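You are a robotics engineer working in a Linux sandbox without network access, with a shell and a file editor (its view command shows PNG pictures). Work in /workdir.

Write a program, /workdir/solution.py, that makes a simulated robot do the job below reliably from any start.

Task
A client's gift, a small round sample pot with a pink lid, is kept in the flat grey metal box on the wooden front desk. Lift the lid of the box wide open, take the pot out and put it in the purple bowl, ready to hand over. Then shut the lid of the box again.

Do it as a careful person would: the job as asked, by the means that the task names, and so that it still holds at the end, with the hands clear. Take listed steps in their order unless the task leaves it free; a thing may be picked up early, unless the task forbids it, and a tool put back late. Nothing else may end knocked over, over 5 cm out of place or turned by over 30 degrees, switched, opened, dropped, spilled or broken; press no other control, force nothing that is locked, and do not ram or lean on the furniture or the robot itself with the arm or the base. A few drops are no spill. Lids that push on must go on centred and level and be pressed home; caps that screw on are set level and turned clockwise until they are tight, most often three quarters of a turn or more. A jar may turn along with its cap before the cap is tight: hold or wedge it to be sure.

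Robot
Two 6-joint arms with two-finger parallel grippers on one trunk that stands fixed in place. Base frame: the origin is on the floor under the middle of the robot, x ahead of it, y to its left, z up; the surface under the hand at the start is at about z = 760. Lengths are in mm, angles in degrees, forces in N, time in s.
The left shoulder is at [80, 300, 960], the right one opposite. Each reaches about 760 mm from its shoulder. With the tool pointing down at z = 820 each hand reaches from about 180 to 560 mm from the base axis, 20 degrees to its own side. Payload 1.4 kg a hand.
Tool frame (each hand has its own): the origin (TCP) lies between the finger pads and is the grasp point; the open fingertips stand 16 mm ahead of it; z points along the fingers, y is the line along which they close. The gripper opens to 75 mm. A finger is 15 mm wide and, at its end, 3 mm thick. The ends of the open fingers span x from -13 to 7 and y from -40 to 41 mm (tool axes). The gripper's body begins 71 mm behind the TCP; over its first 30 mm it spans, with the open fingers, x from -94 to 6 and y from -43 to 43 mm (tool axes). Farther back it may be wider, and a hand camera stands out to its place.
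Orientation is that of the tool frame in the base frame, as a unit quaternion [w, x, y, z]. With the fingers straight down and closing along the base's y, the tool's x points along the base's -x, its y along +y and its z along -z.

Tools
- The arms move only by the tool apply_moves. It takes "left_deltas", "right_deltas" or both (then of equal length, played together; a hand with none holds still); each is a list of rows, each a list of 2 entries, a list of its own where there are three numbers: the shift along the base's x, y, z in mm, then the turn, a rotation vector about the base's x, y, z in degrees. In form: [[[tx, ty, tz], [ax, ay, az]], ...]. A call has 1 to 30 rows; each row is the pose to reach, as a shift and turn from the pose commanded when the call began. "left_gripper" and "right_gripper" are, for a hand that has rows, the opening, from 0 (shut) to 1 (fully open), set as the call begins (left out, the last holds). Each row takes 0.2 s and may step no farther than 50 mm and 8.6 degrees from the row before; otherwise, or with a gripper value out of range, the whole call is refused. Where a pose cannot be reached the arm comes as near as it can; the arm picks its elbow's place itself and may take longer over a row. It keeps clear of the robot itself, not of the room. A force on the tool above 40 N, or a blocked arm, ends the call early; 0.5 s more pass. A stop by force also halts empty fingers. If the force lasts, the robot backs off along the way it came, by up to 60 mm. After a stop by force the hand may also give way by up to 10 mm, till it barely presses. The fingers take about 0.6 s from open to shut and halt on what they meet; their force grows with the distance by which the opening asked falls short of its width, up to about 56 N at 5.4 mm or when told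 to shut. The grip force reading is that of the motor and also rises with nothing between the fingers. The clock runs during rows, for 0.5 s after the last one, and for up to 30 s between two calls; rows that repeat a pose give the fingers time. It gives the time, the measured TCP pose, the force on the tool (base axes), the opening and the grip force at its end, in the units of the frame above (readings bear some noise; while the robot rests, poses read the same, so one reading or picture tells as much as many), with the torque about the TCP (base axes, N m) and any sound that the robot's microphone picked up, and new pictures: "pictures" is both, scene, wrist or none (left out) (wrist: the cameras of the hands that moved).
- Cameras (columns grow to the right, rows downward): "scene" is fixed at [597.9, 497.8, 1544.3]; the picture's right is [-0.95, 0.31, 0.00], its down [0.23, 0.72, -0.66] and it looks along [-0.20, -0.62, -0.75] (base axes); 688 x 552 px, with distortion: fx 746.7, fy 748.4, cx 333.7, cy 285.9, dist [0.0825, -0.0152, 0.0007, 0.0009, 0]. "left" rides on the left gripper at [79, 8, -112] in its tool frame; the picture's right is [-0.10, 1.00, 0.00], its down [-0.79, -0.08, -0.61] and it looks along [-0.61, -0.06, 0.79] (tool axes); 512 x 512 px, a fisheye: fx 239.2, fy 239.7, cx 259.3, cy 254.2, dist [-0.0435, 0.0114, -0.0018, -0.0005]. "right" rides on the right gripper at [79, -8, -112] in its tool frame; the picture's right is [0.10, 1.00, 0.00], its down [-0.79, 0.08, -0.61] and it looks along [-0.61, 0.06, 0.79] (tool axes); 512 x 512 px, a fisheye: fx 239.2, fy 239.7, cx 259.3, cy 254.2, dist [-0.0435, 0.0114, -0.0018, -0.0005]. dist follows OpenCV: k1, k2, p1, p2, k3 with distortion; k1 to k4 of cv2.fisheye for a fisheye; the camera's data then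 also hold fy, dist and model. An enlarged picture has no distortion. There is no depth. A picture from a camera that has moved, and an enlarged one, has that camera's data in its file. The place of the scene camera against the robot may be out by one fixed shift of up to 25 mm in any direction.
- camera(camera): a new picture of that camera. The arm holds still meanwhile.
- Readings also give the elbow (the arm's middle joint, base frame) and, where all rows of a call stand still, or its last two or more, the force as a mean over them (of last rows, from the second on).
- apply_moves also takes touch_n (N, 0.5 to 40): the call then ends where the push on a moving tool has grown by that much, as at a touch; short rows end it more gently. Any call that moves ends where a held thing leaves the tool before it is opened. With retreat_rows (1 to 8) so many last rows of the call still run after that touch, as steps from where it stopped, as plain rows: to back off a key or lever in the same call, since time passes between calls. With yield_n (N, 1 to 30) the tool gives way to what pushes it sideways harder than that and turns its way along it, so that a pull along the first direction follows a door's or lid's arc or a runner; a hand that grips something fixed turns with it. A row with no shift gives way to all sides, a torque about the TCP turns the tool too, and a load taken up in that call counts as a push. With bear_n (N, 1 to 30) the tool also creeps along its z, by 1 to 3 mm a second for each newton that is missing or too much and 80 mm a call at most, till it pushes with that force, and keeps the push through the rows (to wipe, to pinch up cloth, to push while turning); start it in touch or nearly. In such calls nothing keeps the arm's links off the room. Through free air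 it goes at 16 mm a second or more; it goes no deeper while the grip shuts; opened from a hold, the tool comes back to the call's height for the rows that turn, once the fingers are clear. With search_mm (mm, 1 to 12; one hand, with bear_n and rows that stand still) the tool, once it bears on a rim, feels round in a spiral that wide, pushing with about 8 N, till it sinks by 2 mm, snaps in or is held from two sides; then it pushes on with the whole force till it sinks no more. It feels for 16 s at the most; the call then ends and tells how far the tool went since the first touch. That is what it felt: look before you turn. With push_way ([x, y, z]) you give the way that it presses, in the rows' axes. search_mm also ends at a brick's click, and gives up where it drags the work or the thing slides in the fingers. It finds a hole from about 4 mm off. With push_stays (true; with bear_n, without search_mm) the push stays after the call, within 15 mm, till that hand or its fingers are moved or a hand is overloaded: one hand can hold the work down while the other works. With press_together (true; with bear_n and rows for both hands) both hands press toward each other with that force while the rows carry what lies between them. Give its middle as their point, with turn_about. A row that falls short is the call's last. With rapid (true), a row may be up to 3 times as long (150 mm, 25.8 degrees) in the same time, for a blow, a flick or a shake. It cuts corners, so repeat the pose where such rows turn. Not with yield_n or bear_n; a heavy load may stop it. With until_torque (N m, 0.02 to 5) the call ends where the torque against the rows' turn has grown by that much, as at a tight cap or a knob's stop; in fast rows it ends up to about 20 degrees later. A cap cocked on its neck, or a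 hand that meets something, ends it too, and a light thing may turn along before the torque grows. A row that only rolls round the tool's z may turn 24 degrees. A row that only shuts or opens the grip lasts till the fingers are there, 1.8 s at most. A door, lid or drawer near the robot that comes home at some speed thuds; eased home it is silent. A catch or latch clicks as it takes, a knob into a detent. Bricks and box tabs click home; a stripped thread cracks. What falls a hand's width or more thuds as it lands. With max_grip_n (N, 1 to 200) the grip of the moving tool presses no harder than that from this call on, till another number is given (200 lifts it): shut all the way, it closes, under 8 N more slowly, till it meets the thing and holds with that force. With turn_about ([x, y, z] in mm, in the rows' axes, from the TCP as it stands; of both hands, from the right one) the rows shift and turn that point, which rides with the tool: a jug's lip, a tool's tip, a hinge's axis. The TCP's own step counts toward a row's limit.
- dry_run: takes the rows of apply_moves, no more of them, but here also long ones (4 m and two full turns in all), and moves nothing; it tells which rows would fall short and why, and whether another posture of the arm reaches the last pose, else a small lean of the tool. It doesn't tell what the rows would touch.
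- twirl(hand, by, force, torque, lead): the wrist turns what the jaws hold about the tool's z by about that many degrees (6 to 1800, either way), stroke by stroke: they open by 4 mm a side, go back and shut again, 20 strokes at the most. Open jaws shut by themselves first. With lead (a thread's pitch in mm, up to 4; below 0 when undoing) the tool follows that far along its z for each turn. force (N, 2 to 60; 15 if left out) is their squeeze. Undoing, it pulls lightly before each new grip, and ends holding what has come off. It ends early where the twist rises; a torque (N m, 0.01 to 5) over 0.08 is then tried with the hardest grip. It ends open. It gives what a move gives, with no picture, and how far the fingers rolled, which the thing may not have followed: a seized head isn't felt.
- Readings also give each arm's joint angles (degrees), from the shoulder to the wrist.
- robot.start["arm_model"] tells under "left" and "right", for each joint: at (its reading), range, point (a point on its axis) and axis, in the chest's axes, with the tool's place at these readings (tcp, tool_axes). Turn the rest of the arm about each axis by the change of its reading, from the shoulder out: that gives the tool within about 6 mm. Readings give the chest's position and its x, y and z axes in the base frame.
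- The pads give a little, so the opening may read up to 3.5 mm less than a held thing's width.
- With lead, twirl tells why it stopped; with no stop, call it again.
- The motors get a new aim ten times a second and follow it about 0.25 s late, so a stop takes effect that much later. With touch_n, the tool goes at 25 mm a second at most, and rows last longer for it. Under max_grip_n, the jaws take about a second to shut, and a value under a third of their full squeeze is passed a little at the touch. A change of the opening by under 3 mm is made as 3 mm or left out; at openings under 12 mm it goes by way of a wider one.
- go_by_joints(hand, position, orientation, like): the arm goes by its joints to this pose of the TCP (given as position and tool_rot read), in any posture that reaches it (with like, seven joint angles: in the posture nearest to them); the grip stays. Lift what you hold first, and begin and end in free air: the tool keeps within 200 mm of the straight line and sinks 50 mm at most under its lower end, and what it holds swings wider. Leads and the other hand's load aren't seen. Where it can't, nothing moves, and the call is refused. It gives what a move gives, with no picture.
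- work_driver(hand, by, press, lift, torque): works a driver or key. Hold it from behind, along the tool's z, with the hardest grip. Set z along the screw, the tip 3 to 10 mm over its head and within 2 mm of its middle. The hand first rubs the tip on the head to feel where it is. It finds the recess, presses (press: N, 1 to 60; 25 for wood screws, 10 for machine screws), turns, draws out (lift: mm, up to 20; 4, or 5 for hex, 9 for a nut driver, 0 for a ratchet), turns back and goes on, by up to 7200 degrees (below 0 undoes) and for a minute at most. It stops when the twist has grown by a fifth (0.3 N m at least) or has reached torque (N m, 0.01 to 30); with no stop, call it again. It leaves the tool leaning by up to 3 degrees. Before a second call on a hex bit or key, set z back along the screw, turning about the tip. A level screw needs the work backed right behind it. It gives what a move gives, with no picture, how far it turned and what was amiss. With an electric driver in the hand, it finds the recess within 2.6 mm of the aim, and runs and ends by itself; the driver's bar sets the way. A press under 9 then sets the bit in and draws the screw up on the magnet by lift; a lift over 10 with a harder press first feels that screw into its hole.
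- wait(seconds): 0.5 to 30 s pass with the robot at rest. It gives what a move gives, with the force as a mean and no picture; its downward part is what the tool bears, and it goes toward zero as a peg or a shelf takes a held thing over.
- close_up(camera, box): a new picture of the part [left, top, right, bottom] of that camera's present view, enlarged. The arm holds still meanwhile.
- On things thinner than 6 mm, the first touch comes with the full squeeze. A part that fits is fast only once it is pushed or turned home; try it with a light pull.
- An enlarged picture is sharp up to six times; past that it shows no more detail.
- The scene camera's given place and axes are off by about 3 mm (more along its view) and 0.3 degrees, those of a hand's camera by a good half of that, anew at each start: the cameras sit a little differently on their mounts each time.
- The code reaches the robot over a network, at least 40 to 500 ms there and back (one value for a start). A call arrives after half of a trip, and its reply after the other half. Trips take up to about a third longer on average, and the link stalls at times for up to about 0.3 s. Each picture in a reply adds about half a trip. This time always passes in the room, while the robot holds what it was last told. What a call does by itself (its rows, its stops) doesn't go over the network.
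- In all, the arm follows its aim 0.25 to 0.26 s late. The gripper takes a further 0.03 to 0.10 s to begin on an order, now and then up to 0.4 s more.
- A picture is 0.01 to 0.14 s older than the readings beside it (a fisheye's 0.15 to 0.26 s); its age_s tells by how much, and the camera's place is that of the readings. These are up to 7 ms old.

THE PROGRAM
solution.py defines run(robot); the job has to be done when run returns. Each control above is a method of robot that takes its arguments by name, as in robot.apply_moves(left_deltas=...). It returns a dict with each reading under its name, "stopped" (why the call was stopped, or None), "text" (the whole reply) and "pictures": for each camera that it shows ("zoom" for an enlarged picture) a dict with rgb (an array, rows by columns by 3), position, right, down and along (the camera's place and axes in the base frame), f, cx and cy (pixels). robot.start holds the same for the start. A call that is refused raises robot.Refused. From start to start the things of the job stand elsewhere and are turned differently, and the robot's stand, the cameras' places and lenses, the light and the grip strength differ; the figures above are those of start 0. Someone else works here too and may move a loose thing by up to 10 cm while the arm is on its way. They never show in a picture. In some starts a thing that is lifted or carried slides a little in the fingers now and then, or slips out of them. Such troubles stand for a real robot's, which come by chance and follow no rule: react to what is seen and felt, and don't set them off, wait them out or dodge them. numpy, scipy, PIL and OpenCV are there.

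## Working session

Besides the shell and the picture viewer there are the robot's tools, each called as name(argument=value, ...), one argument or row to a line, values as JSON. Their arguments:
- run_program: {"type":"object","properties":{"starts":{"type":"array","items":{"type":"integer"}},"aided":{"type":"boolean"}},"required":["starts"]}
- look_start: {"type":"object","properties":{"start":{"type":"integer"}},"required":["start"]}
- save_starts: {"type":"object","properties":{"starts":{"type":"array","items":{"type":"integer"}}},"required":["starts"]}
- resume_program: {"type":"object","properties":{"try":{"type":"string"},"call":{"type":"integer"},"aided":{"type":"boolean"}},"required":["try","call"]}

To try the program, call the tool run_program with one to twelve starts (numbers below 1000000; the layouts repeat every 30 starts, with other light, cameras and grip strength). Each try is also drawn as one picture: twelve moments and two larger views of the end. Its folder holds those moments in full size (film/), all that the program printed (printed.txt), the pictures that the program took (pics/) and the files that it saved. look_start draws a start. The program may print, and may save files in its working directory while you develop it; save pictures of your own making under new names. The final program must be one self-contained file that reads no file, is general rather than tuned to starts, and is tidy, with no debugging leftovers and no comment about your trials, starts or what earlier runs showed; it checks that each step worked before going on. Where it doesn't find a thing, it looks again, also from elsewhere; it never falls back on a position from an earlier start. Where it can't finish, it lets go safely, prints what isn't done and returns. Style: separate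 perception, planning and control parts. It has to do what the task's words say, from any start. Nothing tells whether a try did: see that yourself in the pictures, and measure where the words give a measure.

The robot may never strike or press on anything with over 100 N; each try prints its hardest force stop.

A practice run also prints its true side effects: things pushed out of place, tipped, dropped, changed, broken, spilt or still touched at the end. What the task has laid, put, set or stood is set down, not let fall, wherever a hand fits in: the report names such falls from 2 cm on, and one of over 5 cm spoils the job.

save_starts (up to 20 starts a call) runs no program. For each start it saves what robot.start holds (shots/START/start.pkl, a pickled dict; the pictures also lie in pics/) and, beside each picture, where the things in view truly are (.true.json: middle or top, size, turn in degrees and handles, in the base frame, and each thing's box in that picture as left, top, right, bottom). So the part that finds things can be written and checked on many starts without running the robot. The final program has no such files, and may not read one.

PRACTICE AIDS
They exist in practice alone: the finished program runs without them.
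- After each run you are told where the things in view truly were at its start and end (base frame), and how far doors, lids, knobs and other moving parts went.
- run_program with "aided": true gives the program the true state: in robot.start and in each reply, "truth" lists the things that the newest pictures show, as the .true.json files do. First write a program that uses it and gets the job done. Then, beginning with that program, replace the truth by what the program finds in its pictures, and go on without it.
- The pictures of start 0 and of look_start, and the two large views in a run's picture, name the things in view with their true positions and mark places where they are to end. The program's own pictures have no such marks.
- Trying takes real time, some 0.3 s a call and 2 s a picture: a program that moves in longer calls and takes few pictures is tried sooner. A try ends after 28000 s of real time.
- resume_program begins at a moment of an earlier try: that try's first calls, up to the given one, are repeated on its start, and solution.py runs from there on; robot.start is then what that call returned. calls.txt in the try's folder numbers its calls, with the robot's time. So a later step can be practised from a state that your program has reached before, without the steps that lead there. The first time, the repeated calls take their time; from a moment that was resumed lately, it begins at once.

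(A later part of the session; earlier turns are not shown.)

```bash
cd /workdir && ls && ls src && wc -l src/* && cat dev/mk.sh
```

```text
__pycache__
dev
old
pics
runs
shots
solution.py
src
start0
00_head.py
10_geometry.py
15_kinematics.py
20_view.py
25_edges.py
30_box.py
35_things.py
40_survey.py
50_plans.py
60_arm.py
70_job.py
   31 src/00_head.py
   88 src/10_geometry.py
   50 src/15_kinematics.py
   84 src/20_view.py
  177 src/25_edges.py
  119 src/30_box.py
  126 src/35_things.py
  100 src/40_survey.py
  149 src/50_plans.py
  171 src/60_arm.py
  455 src/70_job.py
 1550 total
#!/bin/bash
# dev/mk.sh [extra]: sources + logging (+ an experiment) -> solution.py;  dev/mk.sh final: sources only
cd /workdir
if [ "$1" = final ]; then cat src/[0-9]*.py > solution.py; else cat src/[0-9]*.py ${1:+dev/$1.py} dev/wrap.py > solution.py; fi
python3 -m py_compile solution.py && echo ok
```

```bash
cd /workdir && cat src/00_head* src/10_geometry* src/15_kin* src/20_view*
```

```text
"""Open the cash box, put the sample pot from it into the purple bowl, and shut the box.

Lengths are in mm, angles in degrees, forces in N.
"""
from collections import namedtuple
from contextlib import suppress

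import cv2
import numpy as np
from scipy.ndimage import shift as shift_image
from scipy.spatial import ConvexHull, QhullError
from scipy.spatial.transform import Rotation

DESK_Z = 760.0
UP = np.array([0.0, 0.0, 1.0])

FULL_GAP = 75.0
FINGERTIP = np.array([0.0, 0.0, 16.0])
# The gripper in the tool frame. A finger is given as cross-sections: z, x from, x to, thickness.
FINGER_SECTIONS = ((16, -6, 6, 3), (-14, -32, 7, 8), (-32, -49, 7, 14), (-53, -94, 8, 24), (-66, -94, 8, 26))
FINGER_PARTS = [np.array([[x, y, z] for z, near, far, thick in pair for x in (near, far) for y in (0, thick)], float)
                for pair in zip(FINGER_SECTIONS, FINGER_SECTIONS[1:])]
GRIPPER_BODY = np.array([[x, y, z] for x in (-94, 8) for y in (-48, 48) for z in (-64, -100)], float)
CAMERA_BODY = np.array([[x, y, z] for x in (70, 102) for y in (-21, 21) for z in (-104, -134)], float)
WRIST = np.array([[x, y, z] for x in (-80, -10) for y in (-35, 35) for z in (-100, -215)], float)


class Trouble(Exception):
    """A step didn't turn out as it should."""


# ----------------------------------------------------------------------------
# Geometry
# ----------------------------------------------------------------------------

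def unit(v):
    v = np.asarray(v, float)
    return v / np.maximum(np.linalg.norm(v, axis=-1, keepdims=True), 1e-12)


def limited(v, limit):
    """The vector, shortened so that no part of it exceeds the limit."""
    return v * min(1.0, limit / max(np.abs(v).max(), 1e-9))


def turn(rotvec):
    """Rotation matrix of a rotation vector in degrees."""
    return Rotation.from_rotvec(rotvec, degrees=True).as_matrix()


def rotvec_of(R):
    return Rotation.from_matrix(R).as_rotvec(degrees=True)


class Pose:
    """A rigid placement; `a * b` chains two, `a(points)` maps points."""

    def __init__(self, p=(0, 0, 0), R=None):
        self.p = np.array(p, float)
        self.R = np.eye(3) if R is None else np.array(R, float)

    def __call__(self, points):
        return np.asarray(points, float) @ self.R.T + self.p

    def __mul__(self, other):
        return Pose(self(other.p), self.R @ other.R)

    def inverse(self):
        return Pose(-self.R.T @ self.p, self.R.T)

    def shifted(self, shift):
        return Pose(self.p + shift, self.R)

    def moved(self, step):
        """Shifted by step[:3] and turned about its own origin by step[3:]."""
        return Pose(self.p + step[:3], turn(step[3:]) @ self.R)

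    def step_to(self, other):
        return np.r_[other.p - self.p, rotvec_of(other.R @ self.R.T)]


def tool_axes(pitch, yaw=0.0, roll=0.0):
    """Fingers down, then swung forward by pitch, headed by yaw and rolled about themselves."""
    return turn([0, 0, yaw]) @ turn([0, -pitch, 0]) @ np.diag([-1.0, 1.0, -1.0]) @ turn([0, 0, roll])


def tool_pose(point, axes, tool_point=(0, 0, 0)):
    """The pose of the tool that puts `tool_point` (tool frame) at `point`."""
    return Pose(np.asarray(point, float) - axes @ np.asarray(tool_point, float), axes)


def lever(arm):
    """Takes a small step (shift, turn) of a body at one point to its step at a point `arm` from there."""
    matrix = np.eye(6)
    matrix[:3, 3:] = np.radians(np.cross(np.eye(3), arm)).T
    return matrix


def surprise(step, spread):
    """The size of a step in standard deviations."""
    return np.sqrt(step @ np.linalg.solve(spread, step))


def circle(centre, u, v, radius, count):
    a = np.linspace(0, 2 * np.pi, count, endpoint=False)[:, None]
    return np.asarray(centre, float) + radius * (np.cos(a) * np.asarray(u) + np.sin(a) * np.asarray(v))


def resample(line, spacing):
    """Evenly spaced points and tangents along a polyline."""
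    line = np.asarray(line, float)
    reach = np.r_[0, np.cumsum(np.linalg.norm(np.diff(line, axis=0), axis=1))]
    count = max(1, int(round(reach[-1] / spacing)))
    at = (np.arange(count) + 0.5) * reach[-1] / count
    piece = np.clip(np.searchsorted(reach, at) - 1, 0, len(line) - 2)
    tangents = unit(line[piece + 1] - line[piece])
    return line[piece] + tangents * (at - reach[piece])[:, None], tangents


class Chain:
    """The kinematics of one arm; joints are its six moving ones, in degrees."""

    def __init__(self, start, hand):
        model = start["arm_model"][hand]
        chest = Pose(start["chest position"], np.array(start["chest axes"], float).T)
        self.used = [i for i, axis in enumerate(model["axis"]) if np.linalg.norm(axis) > 0.5]
        self.home = np.array(model["at"], float)[self.used]
        self.low, self.high = np.array(model["range"], float)[self.used].T
        self.points = chest(np.array(model["point"], float)[self.used])
        self.axes = unit(np.array(model["axis"], float)[self.used] @ chest.R.T)
        tool_axes = Rotation.from_matrix(np.array(model["tool_axes"], float).T).as_matrix()
        self.tool = chest * Pose(model["tcp"], tool_axes)

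    def place(self, joints):
        """The tool's pose and its Jacobian (mm and degrees for each degree of a joint)."""
        carried, points, axes = Pose(), [], []
        turns = turn(self.axes * (joints - self.home)[:, None])
        for point, axis, R in zip(self.points, self.axes, turns):
            points.append(carried(point))
            axes.append(carried.R @ axis)
            carried = carried * Pose(point - R @ point, R)
        tool = carried * self.tool
        return tool, np.vstack([np.radians(np.cross(axes, tool.p - np.array(points))).T, np.transpose(axes)])

    def pose(self, joints):
        return self.place(joints)[0]

    def solve(self, pose, near, offsets=0.0):
        """Readings near the given ones at which the tool comes closest to the pose, and the miss in mm.

        The joints truly stand `offsets` from their readings."""
        found = self._descend(pose, np.array(near, float), offsets)
        if found[1] > 1.0:
            fresh = np.r_[near[0], 50, 70, 0, 90, near[5]]
            return min(found, self._descend(pose, fresh, offsets), key=lambda x: x[1])
        return found

    def _descend(self, pose, joints, offsets):
        weights = np.array([1, 1, 1, 3, 3, 3.0])
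        for _ in range(40):
            tool, jacobian = self.place(joints + offsets)
            miss, slopes = weights * tool.step_to(pose), weights[:, None] * jacobian
            pull = slopes.T @ miss
            slopes = slopes * ~(((joints <= self.low) & (pull < 0)) | ((joints >= self.high) & (pull > 0)))
            step = np.linalg.solve(slopes.T @ slopes + 0.02 * np.eye(6), slopes.T @ miss)
            joints = np.clip(joints + limited(step, 15.0), self.low, self.high)
            if np.abs(step).max() < 0.005:
                break
        return joints, float(np.linalg.norm(miss))
# ----------------------------------------------------------------------------
# Perception: pictures
# ----------------------------------------------------------------------------

def sample(image, uv):
    """Bilinear look-up of an image at an array of pixel positions."""
    flat = np.asarray(uv, np.float32).reshape(-1, 2)
    width = 1024
    padded = np.zeros(((len(flat) // width + 1) * width, 2), np.float32)
    padded[:len(flat)] = flat
    values = cv2.remap(image, padded.reshape(-1, width, 2), None, cv2.INTER_LINEAR,
                       borderMode=cv2.BORDER_REPLICATE)
    return values.reshape((-1,) + image.shape[2:])[:len(flat)].reshape(np.shape(uv)[:-1] + image.shape[2:])


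class View:
    """One picture of a hand camera, with its lens and its place on the tool."""

    def __init__(self, picture, tool, gap, mount_error=0.0, shrink=1):
        self.rgb = cv2.resize(np.asarray(picture["rgb"]), None, fx=1 / shrink, fy=1 / shrink,
                              interpolation=cv2.INTER_AREA)
        self.focal = np.array([picture["f"], picture.get("fy", picture["f"])], float) / shrink
        self.centre = (np.array([picture["cx"], picture["cy"]], float) + 0.5) / shrink - 0.5
        self.fisheye = np.array(picture["dist"], float) if picture.get("model") == "fisheye" else None
        self.bleed = 0.0 if self.fisheye is None else 0.7     # pixels by which the desk bleeds into the box
        axes = np.array([picture["right"], picture["down"], picture["along"]], float).T
        camera = Pose(picture["position"], Rotation.from_matrix(axes).as_matrix())
        self.mount = (tool.inverse() * camera).shifted(mount_error)
        self.gap = gap
        log = np.log(cv2.GaussianBlur(self.rgb.astype(np.float32), (0, 0), 0.6) + 6.0)
        self.light = log.mean(axis=2)
        self.red = cv2.GaussianBlur(log[..., 0] - log[..., 1], (0, 0), 0.6)
        self.yellow = cv2.GaussianBlur(log[..., 1] - log[..., 2], (0, 0), 0.6)
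        self.tint = self.red - 0.6 * self.yellow              # grows from wood over grey to pink and purple
        self.colour = cv2.merge([self.light, 2.0 * self.red, 1.5 * self.yellow])
        self.free = self._free_mask()
        self._blurred = {}

    def blurred(self, scale):
        if scale not in self._blurred:
            self._blurred[scale] = cv2.GaussianBlur(self.colour, (0, 0), 0.6 * scale)
        return self._blurred[scale]

    def _bend(self, angle):
        k, s = self.fisheye, angle * angle
        return angle * (1 + s * (k[0] + s * (k[1] + s * (k[2] + s * k[3]))))

    def project(self, points):
        """Pixels of points given in the camera's frame."""
        points = np.asarray(points, float)
        if self.fisheye is None:
            return points[..., :2] / np.maximum(points[..., 2:], 1e-3) * self.focal + self.centre
        off = np.maximum(np.linalg.norm(points[..., :2], axis=-1, keepdims=True), 1e-9)
        angle = np.minimum(np.arctan2(off, points[..., 2:]), 1.5)
        return points[..., :2] / off * self._bend(angle) * self.focal + self.centre

    def solid_mask(self, corners):
        """Pixels covered by the convex hull of points given in the camera's frame."""
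        share = np.linspace(0, 1, 8)[:, None, None, None]
        dense = (corners[:, None] * share + corners[None] * (1 - share)).reshape(-1, 3)
        mask = np.zeros(self.light.shape, np.uint8)
        pixels = np.clip(np.round(self.project(dense)), -9000, 9000).astype(np.int32)
        cv2.fillConvexPoly(mask, cv2.convexHull(pixels), 1)
        return mask > 0

    def _free_mask(self):
        """Pixels that show the room rather than the gripper or the rim of the lens."""
        height, width = self.light.shape
        free = np.zeros((height, width), np.uint8)
        free[3:-3, 3:-3] = 1
        if self.fisheye is not None:
            rows, columns = np.mgrid[:height, :width]
            free[np.hypot(columns - self.centre[0], rows - self.centre[1]) > 0.48 * width] = 0
        to_camera = self.mount.inverse()
        for side in (-1, 1):
            for part in FINGER_PARTS:
                free[self.solid_mask(to_camera((part + [0, self.gap / 2, 0]) * [1, side, 1]))] = 0
        free[self.solid_mask(to_camera(GRIPPER_BODY))] = 0
        return cv2.erode(free, np.ones((5, 5), np.uint8)).astype(np.float32)

    def shows(self, uv):
        return sample(self.free, uv) > 0.5
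```

```bash
cd /workdir && cat src/25_edges* src/30_box* src/35_things*
```

```text
# ----------------------------------------------------------------------------
# Perception: matching the edges of a known shape to a picture
# ----------------------------------------------------------------------------

STEP, DARK_LINE, LIGHT_LINE, GREY_INSIDE, PINK_INSIDE = range(5)      # how an edge shows


def saturate(contrast):
    return contrast / (contrast + 0.2)


class Edges:
    """Points along the edges of a shape, with their tangents and kinds.

    An outline runs so that the inside lies to its right in the picture."""

    def __init__(self):
        self.points, self.tangents, self.kinds = np.zeros((0, 3)), np.zeros((0, 3)), np.zeros(0, int)

    def add(self, points, tangents, kind, keep=slice(None)):
        self.points = np.vstack([self.points, points[keep]])
        self.tangents = np.vstack([self.tangents, tangents[keep]])
        self.kinds = np.r_[self.kinds, np.full(len(points[keep]), kind)]

    def pixels(self, view, cameras):
        """Pixels and outward pixel normals of the edges for each of several camera poses."""
        p, R = np.array([c.p for c in cameras]), np.array([c.R for c in cameras])
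        uv = view.project((self.points - p[:, None]) @ R)
        along = unit(view.project((self.points + self.tangents - p[:, None]) @ R) - uv)
        return uv, np.stack([along[..., 1], -along[..., 0]], axis=-1)

    def contrast(self, view, uv, normals, scale):
        """How strongly the picture shows each edge at uv."""
        colour = view.colour if scale <= 1 else view.blurred(scale)
        change = sample(colour, uv + scale * normals) - sample(colour, uv - scale * normals)
        step = np.linalg.norm(change, axis=-1)
        light = np.ascontiguousarray(colour[..., 0])
        sides = [sample(light, uv + way * 1.7 * scale * normals) - sample(light, uv) for way in (-1, 1)]
        line_gain = 2.5 * scale if scale <= 2 else 0.0        # a thin line is lost in the blur
        return np.maximum(0, np.choose(self.kinds, [
            step,
            line_gain * np.minimum(*sides),
            -line_gain * np.maximum(*sides),
            0.5 * step + 0.7 * np.maximum(change[..., 1] + change[..., 2], -0.5 * step),
            0.5 * step + 0.7 * np.maximum(change[..., 2] - change[..., 1], -0.5 * step)]))

    def nearest(self, view, uv, normals, reach):
        """For each edge: how far along its normal the picture shows it, how clearly, and if it is in sight."""
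        offsets = np.arange(-reach - 1.5, reach + 1.51, 0.25)[:, None]
        probes = uv + offsets[..., None] * normals
        contrast = self.contrast(view, probes, normals, 1)
        clear = saturate(contrast)
        peak = np.argmax(clear * np.exp(-0.3 * (offsets / reach) ** 2) * (np.abs(offsets) <= reach), axis=0)
        # A step in the logarithm peaks on its dark side; weighing by brightness finds its middle.
        is_line = np.isin(self.kinds, (DARK_LINE, LIGHT_LINE))
        weights = (contrast * np.exp(sample(view.light, probes) * ~is_line)) ** 4 + 1e-12
        miss = offsets[peak, 0]
        for _ in range(2):
            near = weights * (np.abs(offsets - miss) <= 1.5)
            miss = (near * offsets).sum(axis=0) / near.sum(axis=0)
        miss += view.bleed * (self.kinds == GREY_INSIDE)
        shown = view.shows(uv + reach * normals) & view.shows(uv - reach * normals)
        clear = clear[peak, np.arange(len(peak))]
        return miss, clear * (shown & (clear > 0.22) & (np.abs(miss) < reach)), shown

    def scores(self, view, cameras, scale):
        """The mean response for each camera pose; what is out of sight counts as middling."""
        uv, normals = self.pixels(view, cameras)
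        return np.where(view.shows(uv), saturate(self.contrast(view, uv, normals, scale)), 0.3).mean(axis=1)


def outline(corners, eye, spacing):
    """Points and tangents along the outline of a convex solid as seen from `eye`."""
    along = unit(unit(corners - eye).mean(axis=0))
    across = unit(np.cross(along, [0.1, 1.0, 0.2]))
    seen = (corners - eye) @ np.array([across, np.cross(along, across), along]).T
    order = ConvexHull(seen[:, :2] / np.maximum(seen[:, 2:], 1.0)).vertices
    return resample(corners[np.r_[order, order[0]]], spacing)


def in_line_with(corners, eye, points, reach=0.98):
    """For which points the line of sight meets a convex solid, up to `reach` times their distance."""
    planes = ConvexHull(corners).equations
    start = planes[:, :3] @ eye + planes[:, 3] + 1.0
    rate = (points - eye) @ planes[:, :3].T
    crossing = -start / np.where(np.abs(rate) < 1e-9, 1e-9, rate)
    enter = np.where(rate < 0, crossing, 0).max(axis=1)
    return enter < np.where(rate >= 0, crossing, reach).min(axis=1, initial=reach)


Match = namedtuple("Match", "step cov share merit")
SEARCH_ROUNDS = (((5, 900), (4, 400), (3, 300), (3, 200), (2, 200), (2, 200), (1.4, 200)),      # blur, tries
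                 ((3, 1500), (2, 1000), (2, 500), (2, 300), (2, 200), (1.4, 200)))


def search(view, shape, place, spread, seed):
    """Random search for the step at which a shape's edges fit the picture best.

    `place(step)` gives the camera's pose in the shape's frame, and `shape(eye, coarseness)` the edges
    that show from there. `spread` is the covariance of the step."""
    random = np.random.default_rng(seed)
    steps, weights = np.linalg.cholesky(spread), np.linspace(1, 0.05, 20) / 10.5
    mean, root = np.zeros(6), np.eye(6)
    for scale, count in SEARCH_ROUNDS[seed % len(SEARCH_ROUNDS)]:
        tries = mean + random.standard_normal((count, 6)) @ root.T
        tries[0] = mean
        scores = shape(place(steps @ mean).p, 1.8).scores(view, [place(steps @ t) for t in tries], scale)
        best = tries[np.argsort(0.002 * (tries ** 2).sum(axis=1) - scores)[:len(weights)]]
        mean = weights @ best
        root = np.linalg.cholesky(0.85 * np.cov(best.T) + 0.15 * root @ root.T + 1e-4 * np.eye(6))
    return steps @ mean


def refine(view, shape, place, spread, step):
    """Pulls the edges onto those of the picture; `share` tells how many of them are met."""
    stiffness = np.linalg.inv(spread)
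    for reach in (5.0, 4.0, 3.0, 2.0, 2.0):
        edges = shape(place(step).p, 1.0)
        uv, normals = edges.pixels(view, [place(step)] + [place(step + 0.1 * e) for e in np.eye(6)])
        slopes = np.sum((uv[1:] - uv[0]) * normals[0], axis=-1).T / 0.1
        miss, clear, shown = edges.nearest(view, uv[0], normals[0], reach)
        change = np.zeros(6)
        for _ in range(6):
            weights = 0.5 * clear / (1 + ((miss - slopes @ change) / (0.3 * reach)) ** 2)
            normal = slopes.T @ (weights[:, None] * slopes) + stiffness
            change = np.linalg.solve(normal, slopes.T @ (weights * miss) - stiffness @ step)
        step = step + change
    met = (clear > 0) & (np.abs(miss - slopes @ change) < 1.3)
    share = met.sum() / max(shown.sum(), 0.3 * len(shown))
    return Match(step, np.linalg.inv(normal), share, edges.scores(view, [place(step)], 1.4)[0] + 0.3 * share)


def match(view, shape, place, spread, tries=4):
    """The best of several searches, each refined."""
    found = [refine(view, shape, place, spread, search(view, shape, place, spread, seed)) for seed in range(tries)]
    return max(found, key=lambda m: m.merit)


def match_thing(view, camera, shape, guess, spread, tries=2):
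    """The pose of a thing that lies near `guess`, and the match that gave it."""
    found = match(view, shape, lambda step: guess.moved(step).inverse() * camera, spread, tries)
    return guess.moved(found.step), found


def best_of(found):
    """Of (pose, match) pairs the pose that matched best, or None."""
    return max(found, key=lambda pair: pair[1].merit)[0] if found else None


def mount_error(view):
    """How far the camera sits off its given place on the tool, from where it sees the open fingertips."""
    def fingertips(eye, coarseness):
        edges = Edges()
        for side in (-1, 1):
            points, tangents = outline((FINGER_PARTS[0] + [0, view.gap / 2, 0]) * [1, side, 1], eye, coarseness)
            edges.add(points, tangents, STEP, points[:, 2] > -6)
        return edges

    view.free[:] = 1
    found = match(view, fingertips, view.mount.moved, np.diag(np.array([2, 2, 2, 0.1, 0.1, 0.1]) ** 2), tries=2)
    return found.step[:3] if found.share > 0.8 and np.linalg.norm(found.step[:3]) < 7 else np.zeros(3)


def spots(view, camera, feature, corners, height, radius, count):
    """Round patches of about this radius on a level plane in which `feature` stands out, best first."""
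    pitch = radius / 8.0
    xs, ys = (np.arange(low, high, pitch) for low, high in np.sort(corners, axis=0).T[:2])
    grid = np.stack(np.meshgrid(xs, ys, [height], indexing="ij"), axis=-1)[:, :, 0]
    uv = view.project(camera.inverse()(grid))
    plan = sample(feature, uv)
    middle, edge = cv2.GaussianBlur(plan, (0, 0), 3.0), cv2.GaussianBlur(plan, (0, 0), 1.5)
    around = [shift_image(edge, offset, order=1, mode="nearest") for offset in circle([0, 0], [1, 0], [0, 1], 12, 10)]
    standing = (middle - np.sort(around, axis=0)[-3]) * view.shows(uv)
    peaks = np.argwhere((standing == cv2.dilate(standing, np.ones((13, 13), np.uint8))) & (standing > 0.04))
    return [grid[i, j] for i, j in sorted(peaks, key=lambda at: -standing[tuple(at)])[:count]]


# ----------------------------------------------------------------------------
# Perception: the box
# ----------------------------------------------------------------------------
# Box frame: origin on the desk under the middle, x from the lock toward the hinge, z up.

BOX_DEPTH, BOX_WIDTH, BOX_CORNER = 83.4, 125.0, 7.3      # half sizes at the seam; corner radius
SEAM_Z, LID_TOP = 53.3, 82.0
HINGE = np.array([85.0, 0.0, 54.0])
WIDE_OPEN = 105.0
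LOCK, LOCK_RADIUS = np.array([-83.8, 0.0, 29.8]), 11.0
HANDLE = np.array([[0, -54, 82.5], [0, -46, 84.8], [0, 46, 84.8], [0, 54, 82.5]], float)


def ring(height, inset):
    """A closed, rounded rectangle round the box, anticlockwise from above."""
    points = []
    for quarter, (sx, sy) in enumerate(((1, 1), (-1, 1), (-1, -1), (1, -1))):
        a = (quarter + np.linspace(0, 1, 4)) * np.pi / 2
        points.append(np.c_[sx * (BOX_DEPTH - inset - BOX_CORNER) + BOX_CORNER * np.cos(a),
                            sy * (BOX_WIDTH - inset - BOX_CORNER) + BOX_CORNER * np.sin(a),
                            np.full(4, height)])
    points = np.vstack(points)
    return np.vstack([points, points[:1]])


SEAM, RIM, LID_RIM, SHOULDER = ring(SEAM_Z, 0.0), ring(52.6, 1.0), ring(54.0, 0.4), ring(74.7, 0.9)
BODY = np.vstack([ring(0.5, 7.5), ring(52.6, 0.0)])
LID = np.vstack([LID_RIM, SHOULDER, ring(79.2, 7.5), ring(LID_TOP, 13.0)])


def lid_pose(angle):
    """Takes points of the shut lid to where they are when it is open by `angle`."""
    R = turn([0, angle, 0])
    return Pose(HINGE - R @ HINGE, R)


def near_side(line, eye, spacing):
    """Points and tangents of a ring, and which of them lie on walls that face the eye."""
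    points, tangents = resample(line, spacing)
    return points, tangents, np.sum(np.cross(tangents, [0, 0, 1]) * unit(eye - points), axis=1) > 0.2


def add_lock(edges, eye):
    if unit(eye - LOCK)[0] < -0.35:
        rim = circle(LOCK, [0, 1, 0], [0, 0, 1], LOCK_RADIUS, 24)
        points, tangents = resample(np.vstack([rim, rim[:1]]), 2.5)
        edges.add(points, tangents, STEP, points[:, 2] < LOCK[2] + 3)
        edges.add(*resample([LOCK - [0.5, 0, 3.5], LOCK - [0.5, 0, -3.5]], 1.5), DARK_LINE)


def shut_box(eye, coarseness):
    edges, spacing = Edges(), 5.0 * coarseness
    add_lock(edges, eye)
    edges.add(*outline(np.vstack([BODY, LID]), eye, spacing), GREY_INSIDE)
    for line, kind, step in ((SEAM, DARK_LINE, spacing / 2), (SHOULDER, STEP, spacing)):
        points, tangents, near = near_side(line, eye, step)
        edges.add(points, tangents, kind, near)
    if eye[2] > 100:
        edges.add(*resample(HANDLE, spacing), DARK_LINE)
    return edges


def open_box(angle, body=True):
    """The shape of the box with its lid open by `angle`, or of that lid alone."""
    swing = lid_pose(angle)
    lid = swing(LID)

    def shape(eye, coarseness):
        edges, spacing = Edges(), 5.0 * coarseness
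        if body:
            add_lock(edges, eye)
            points, tangents = outline(BODY, eye, spacing)
            edges.add(points, tangents, GREY_INSIDE, ~in_line_with(lid, eye, points, 9.0))
            points, tangents, near = near_side(RIM, eye, spacing / 2)
            edges.add(points, tangents, LIGHT_LINE, near & ~in_line_with(lid, eye, points))
        points, tangents = outline(lid, eye, spacing)
        edges.add(points, tangents, GREY_INSIDE, ~in_line_with(BODY, eye, points, 9.0))
        lid_eye = swing.inverse()(eye)
        for line, shows in ((LID_RIM, lid_eye[2] < SEAM_Z), (SHOULDER, lid_eye[2] > 85)):
            points, tangents, near = near_side(line, lid_eye, spacing)
            points = swing(points)
            edges.add(points, tangents @ swing.R.T, STEP, near & shows & ~in_line_with(BODY, eye, points))
        return edges

    return shape


def box_shape(angle):
    return open_box(angle) if angle > 0 else shut_box


def lid_angle(view, camera, low, high):
    """The angle in a range at which the lid's edges fit the picture best."""
    angles = np.arange(low, high + 0.1, 1.0)
    scores = [open_box(angle, body=False)(camera.p, 1.0).scores(view, [camera], 2)[0] for angle in angles]
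    return angles[np.argmax(scores)]


def level_pose(pose):
    """The nearest pose that stands flat on the desk."""
    return Pose([pose.p[0], pose.p[1], DESK_Z], turn([0, 0, rotvec_of(pose.R)[2]]))


def search_desk(view, camera, angle):
    """Looks for the box all over the desk in front of the camera; gives its pose and the match."""
    shape, random, cells = box_shape(angle), np.random.default_rng(0), []
    for x in range(370, 700, 60):
        for y in range(-130, 360, 60):
            cell = Pose([x, y, DESK_Z])
            steps = random.uniform(-1, 1, (400, 6)) * [30, 30, 8, 0, 0, 20]
            edges = shape(cell.inverse()(camera.p), 2.5)
            scores = edges.scores(view, [cell.moved(step).inverse() * camera for step in steps], 6)
            cells.append((scores.max(), cell.moved(steps[np.argmax(scores)])))
    spread = np.diag(np.array([12, 12, 10, 2.5, 2.5, 5]) ** 2)
    found = [match_thing(view, camera, shape, guess, spread) for _, guess in sorted(cells, key=lambda c: -c[0])[:4]]
    pose, best = max(found, key=lambda f: f[1].merit)
    return level_pose(pose), best


# ----------------------------------------------------------------------------
# Perception: the pot and the bowl
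# ----------------------------------------------------------------------------
# Pot frame: origin in the middle, z toward the lid. Bowl frame: origin on the desk under the middle.

POT_RADIUS, POT_HALF_HEIGHT, POT_LID_HEIGHT = 15.0, 9.2, 7.8
BOWL_RADIUS, BOWL_HEIGHT, BOWL_FLOOR = 50.5, 55.5, 3.5


def hoop(height, radius):
    """A closed, level circle, anticlockwise from above."""
    points = circle([0, 0, height], [1, 0, 0], [0, 1, 0], radius, 36)
    return np.vstack([points, points[:1]])


POT_TOP = hoop(POT_HALF_HEIGHT - 0.5, POT_RADIUS - 0.3)
POT_BAND = hoop(POT_HALF_HEIGHT - POT_LID_HEIGHT / 2, POT_RADIUS)
POT_FACE = np.vstack([hoop(POT_HALF_HEIGHT, radius) for radius in (4, 8, 12)])
POT_LID = np.vstack([hoop(POT_HALF_HEIGHT, POT_RADIUS - 1.0), hoop(POT_HALF_HEIGHT - 1.0, POT_RADIUS),
                     hoop(POT_HALF_HEIGHT - POT_LID_HEIGHT, POT_RADIUS)])
POT_BODY = np.vstack([hoop(POT_HALF_HEIGHT - POT_LID_HEIGHT, POT_RADIUS - 0.5),
                      hoop(-POT_HALF_HEIGHT, POT_RADIUS - 0.5)])
BOWL_PROFILE = ((BOWL_HEIGHT, BOWL_RADIUS), (43.0, 47.0), (30.0, 43.0), (12.0, 34.0), (0.5, 24.0))
BOWL_RIM = hoop(BOWL_HEIGHT, BOWL_RADIUS)
BOWL = np.vstack([hoop(*level) for level in BOWL_PROFILE])


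def pot_shape(lid_edge):
    """The shape of the pot against a ground on which its lid's outline is of this kind."""
    def shape(eye, coarseness):
        edges, spacing = Edges(), 1.0 * coarseness
        lid, body = outline(POT_LID, eye, spacing), outline(POT_BODY, eye, 1.5 * spacing)
        if eye[2] > POT_HALF_HEIGHT - POT_LID_HEIGHT:
            edges.add(*lid, lid_edge)
            edges.add(*body, STEP, ~in_line_with(POT_LID * [1.1, 1.1, 1] + [0, 0, -0.5], eye, body[0], 9.0))
            edges.add(*resample(POT_TOP, 1.2 * spacing), STEP)
        else:
            edges.add(*lid, lid_edge, ~in_line_with(POT_BODY * [1.06, 1.06, 1], eye, lid[0]))
            edges.add(*body, STEP)
        return edges

    return shape


def bowl_shape(eye, coarseness):
    edges = Edges()
    edges.add(*outline(BOWL, eye, 3.0 * coarseness), PINK_INSIDE)
    points, tangents = resample(BOWL_RIM, 5.0 * coarseness)
    edges.add(points, tangents, STEP, in_line_with(BOWL, eye, points + [0, 0, 1], 9.0))
    return edges


def colours(view, camera, points):
    """The tint and the lightness of those points of the room that are in sight."""
    uv = view.project(camera.inverse()(points))
    uv = uv[view.shows(uv)]
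    return np.array([sample(view.tint, uv), sample(view.light, uv)]) if len(uv) else np.full((2, 1), np.nan)


def has_pink_lid(view, camera, pot, purple):
    """Tells whether the lid of a supposed pot is of one colour, and stands out as it should from its ground."""
    eye = pot.inverse()(camera.p)
    band = POT_BAND[np.sum(unit(POT_BAND * [1, 1, 0]) * unit(eye - POT_BAND), axis=1) > 0.3]
    lid = colours(view, camera, pot(np.vstack([band, POT_FACE[unit(eye - POT_FACE)[:, 2] > 0.15]])))
    around = colours(view, camera, circle(pot.p, camera.R[:, 0], camera.R[:, 1], 1.8 * POT_RADIUS, 36))
    pinker, lighter = np.median(lid, axis=1) - np.median(around, axis=1)
    even = np.ptp(np.percentile(lid[0], [10, 90])) < 0.16
    return even and pinker * (-1 if purple else 1) + 0.2 * max(lighter, 0) > 0.085


# Where to look for the pot: two corners, the height of its top, how high above the desk its middle may be,
# and whether the ground is pinker than the pot itself.
Region = namedtuple("Region", "corners height ceiling purple")


def pot_spots(view, camera, region):
    """Places that may be the pot: small, round, pale, and of another colour than the ground."""
    feature = 0.25 * view.light + (0.7 * view.red - view.yellow) * (-1 if region.purple else 1)
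    return spots(view, camera, feature, region.corners, DESK_Z + region.height, POT_RADIUS, 6)


def along_sight(camera, point, across, along, tilt):
    """The covariance of a pose, from its spreads across the line of sight, along it, and in tilt."""
    sight = unit(point - camera.p)
    spread = np.diag([across ** 2] * 3 + [tilt ** 2] * 3)
    spread[:3, :3] += (along ** 2 - across ** 2) * np.outer(sight, sight)
    return spread


def fit_pot(view, camera, top, region):
    """The pot in an enlarged picture, with its upper side near `top`, however it lies; or None."""
    shape, spread = pot_shape(STEP if region.purple else PINK_INSIDE), along_sight(camera, top, 4.0, 18.0, 12.0)
    upright = [(np.eye(3), POT_HALF_HEIGHT - 2)]
    tumbled = [(turn([180, 0, 0]), 3.0)] + [(turn([0, 0, a]) @ turn([0, 90, 0]), 3.0) for a in range(0, 360, 45)]
    found = []
    for ways, tries in ((upright, 3), (tumbled, 1)):
        found += [match_thing(view, camera, shape, Pose(top - drop * UP, R), spread, tries) for R, drop in ways]
        found = [(pot, fit) for pot, fit in found if fit.share > 0.65 and -8 < pot.p[2] - DESK_Z < region.ceiling
                 and has_pink_lid(view, camera, pot, region.purple)]
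        if any(fit.share > 0.85 for _, fit in found):
            break
    return best_of(found)


def follow_pot(view, camera, pot, leeway):
    """The pot in an enlarged picture, near a pose at which it was seen before (see `along_sight`); or None."""
    pot, found = match_thing(view, camera, pot_shape(STEP), pot, along_sight(camera, pot.p, **leeway), 4)
    return pot if found.share > 0.65 and has_pink_lid(view, camera, pot, False) else None


def is_purple(view, camera, bowl):
    inside, around = (colours(view, camera, bowl(line))[0] for line in (hoop(BOWL_HEIGHT, 25), hoop(30, 95)))
    return np.median(inside) - np.median(around) > 0.3


def fit_bowl(view, camera):
    """The pose of the bowl in a picture, or None."""
    corners = [[250, -520], [750, 420]]
    spread = np.diag(np.array([10, 10, 7, 1.5, 1.5, 1]) ** 2)
    feature = np.clip(view.red - view.yellow, -1, 1) + 0.15 * view.light
    found = [match_thing(view, camera, bowl_shape, Pose([x, y, DESK_Z]), spread)
             for x, y, _ in spots(view, camera, feature, corners, DESK_Z + 45, BOWL_RADIUS, 3)]
    return best_of([(bowl, fit) for bowl, fit in found
                    if fit.share > 0.65 and abs(bowl.p[2] - DESK_Z) < 25 and is_purple(view, camera, bowl)])
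```

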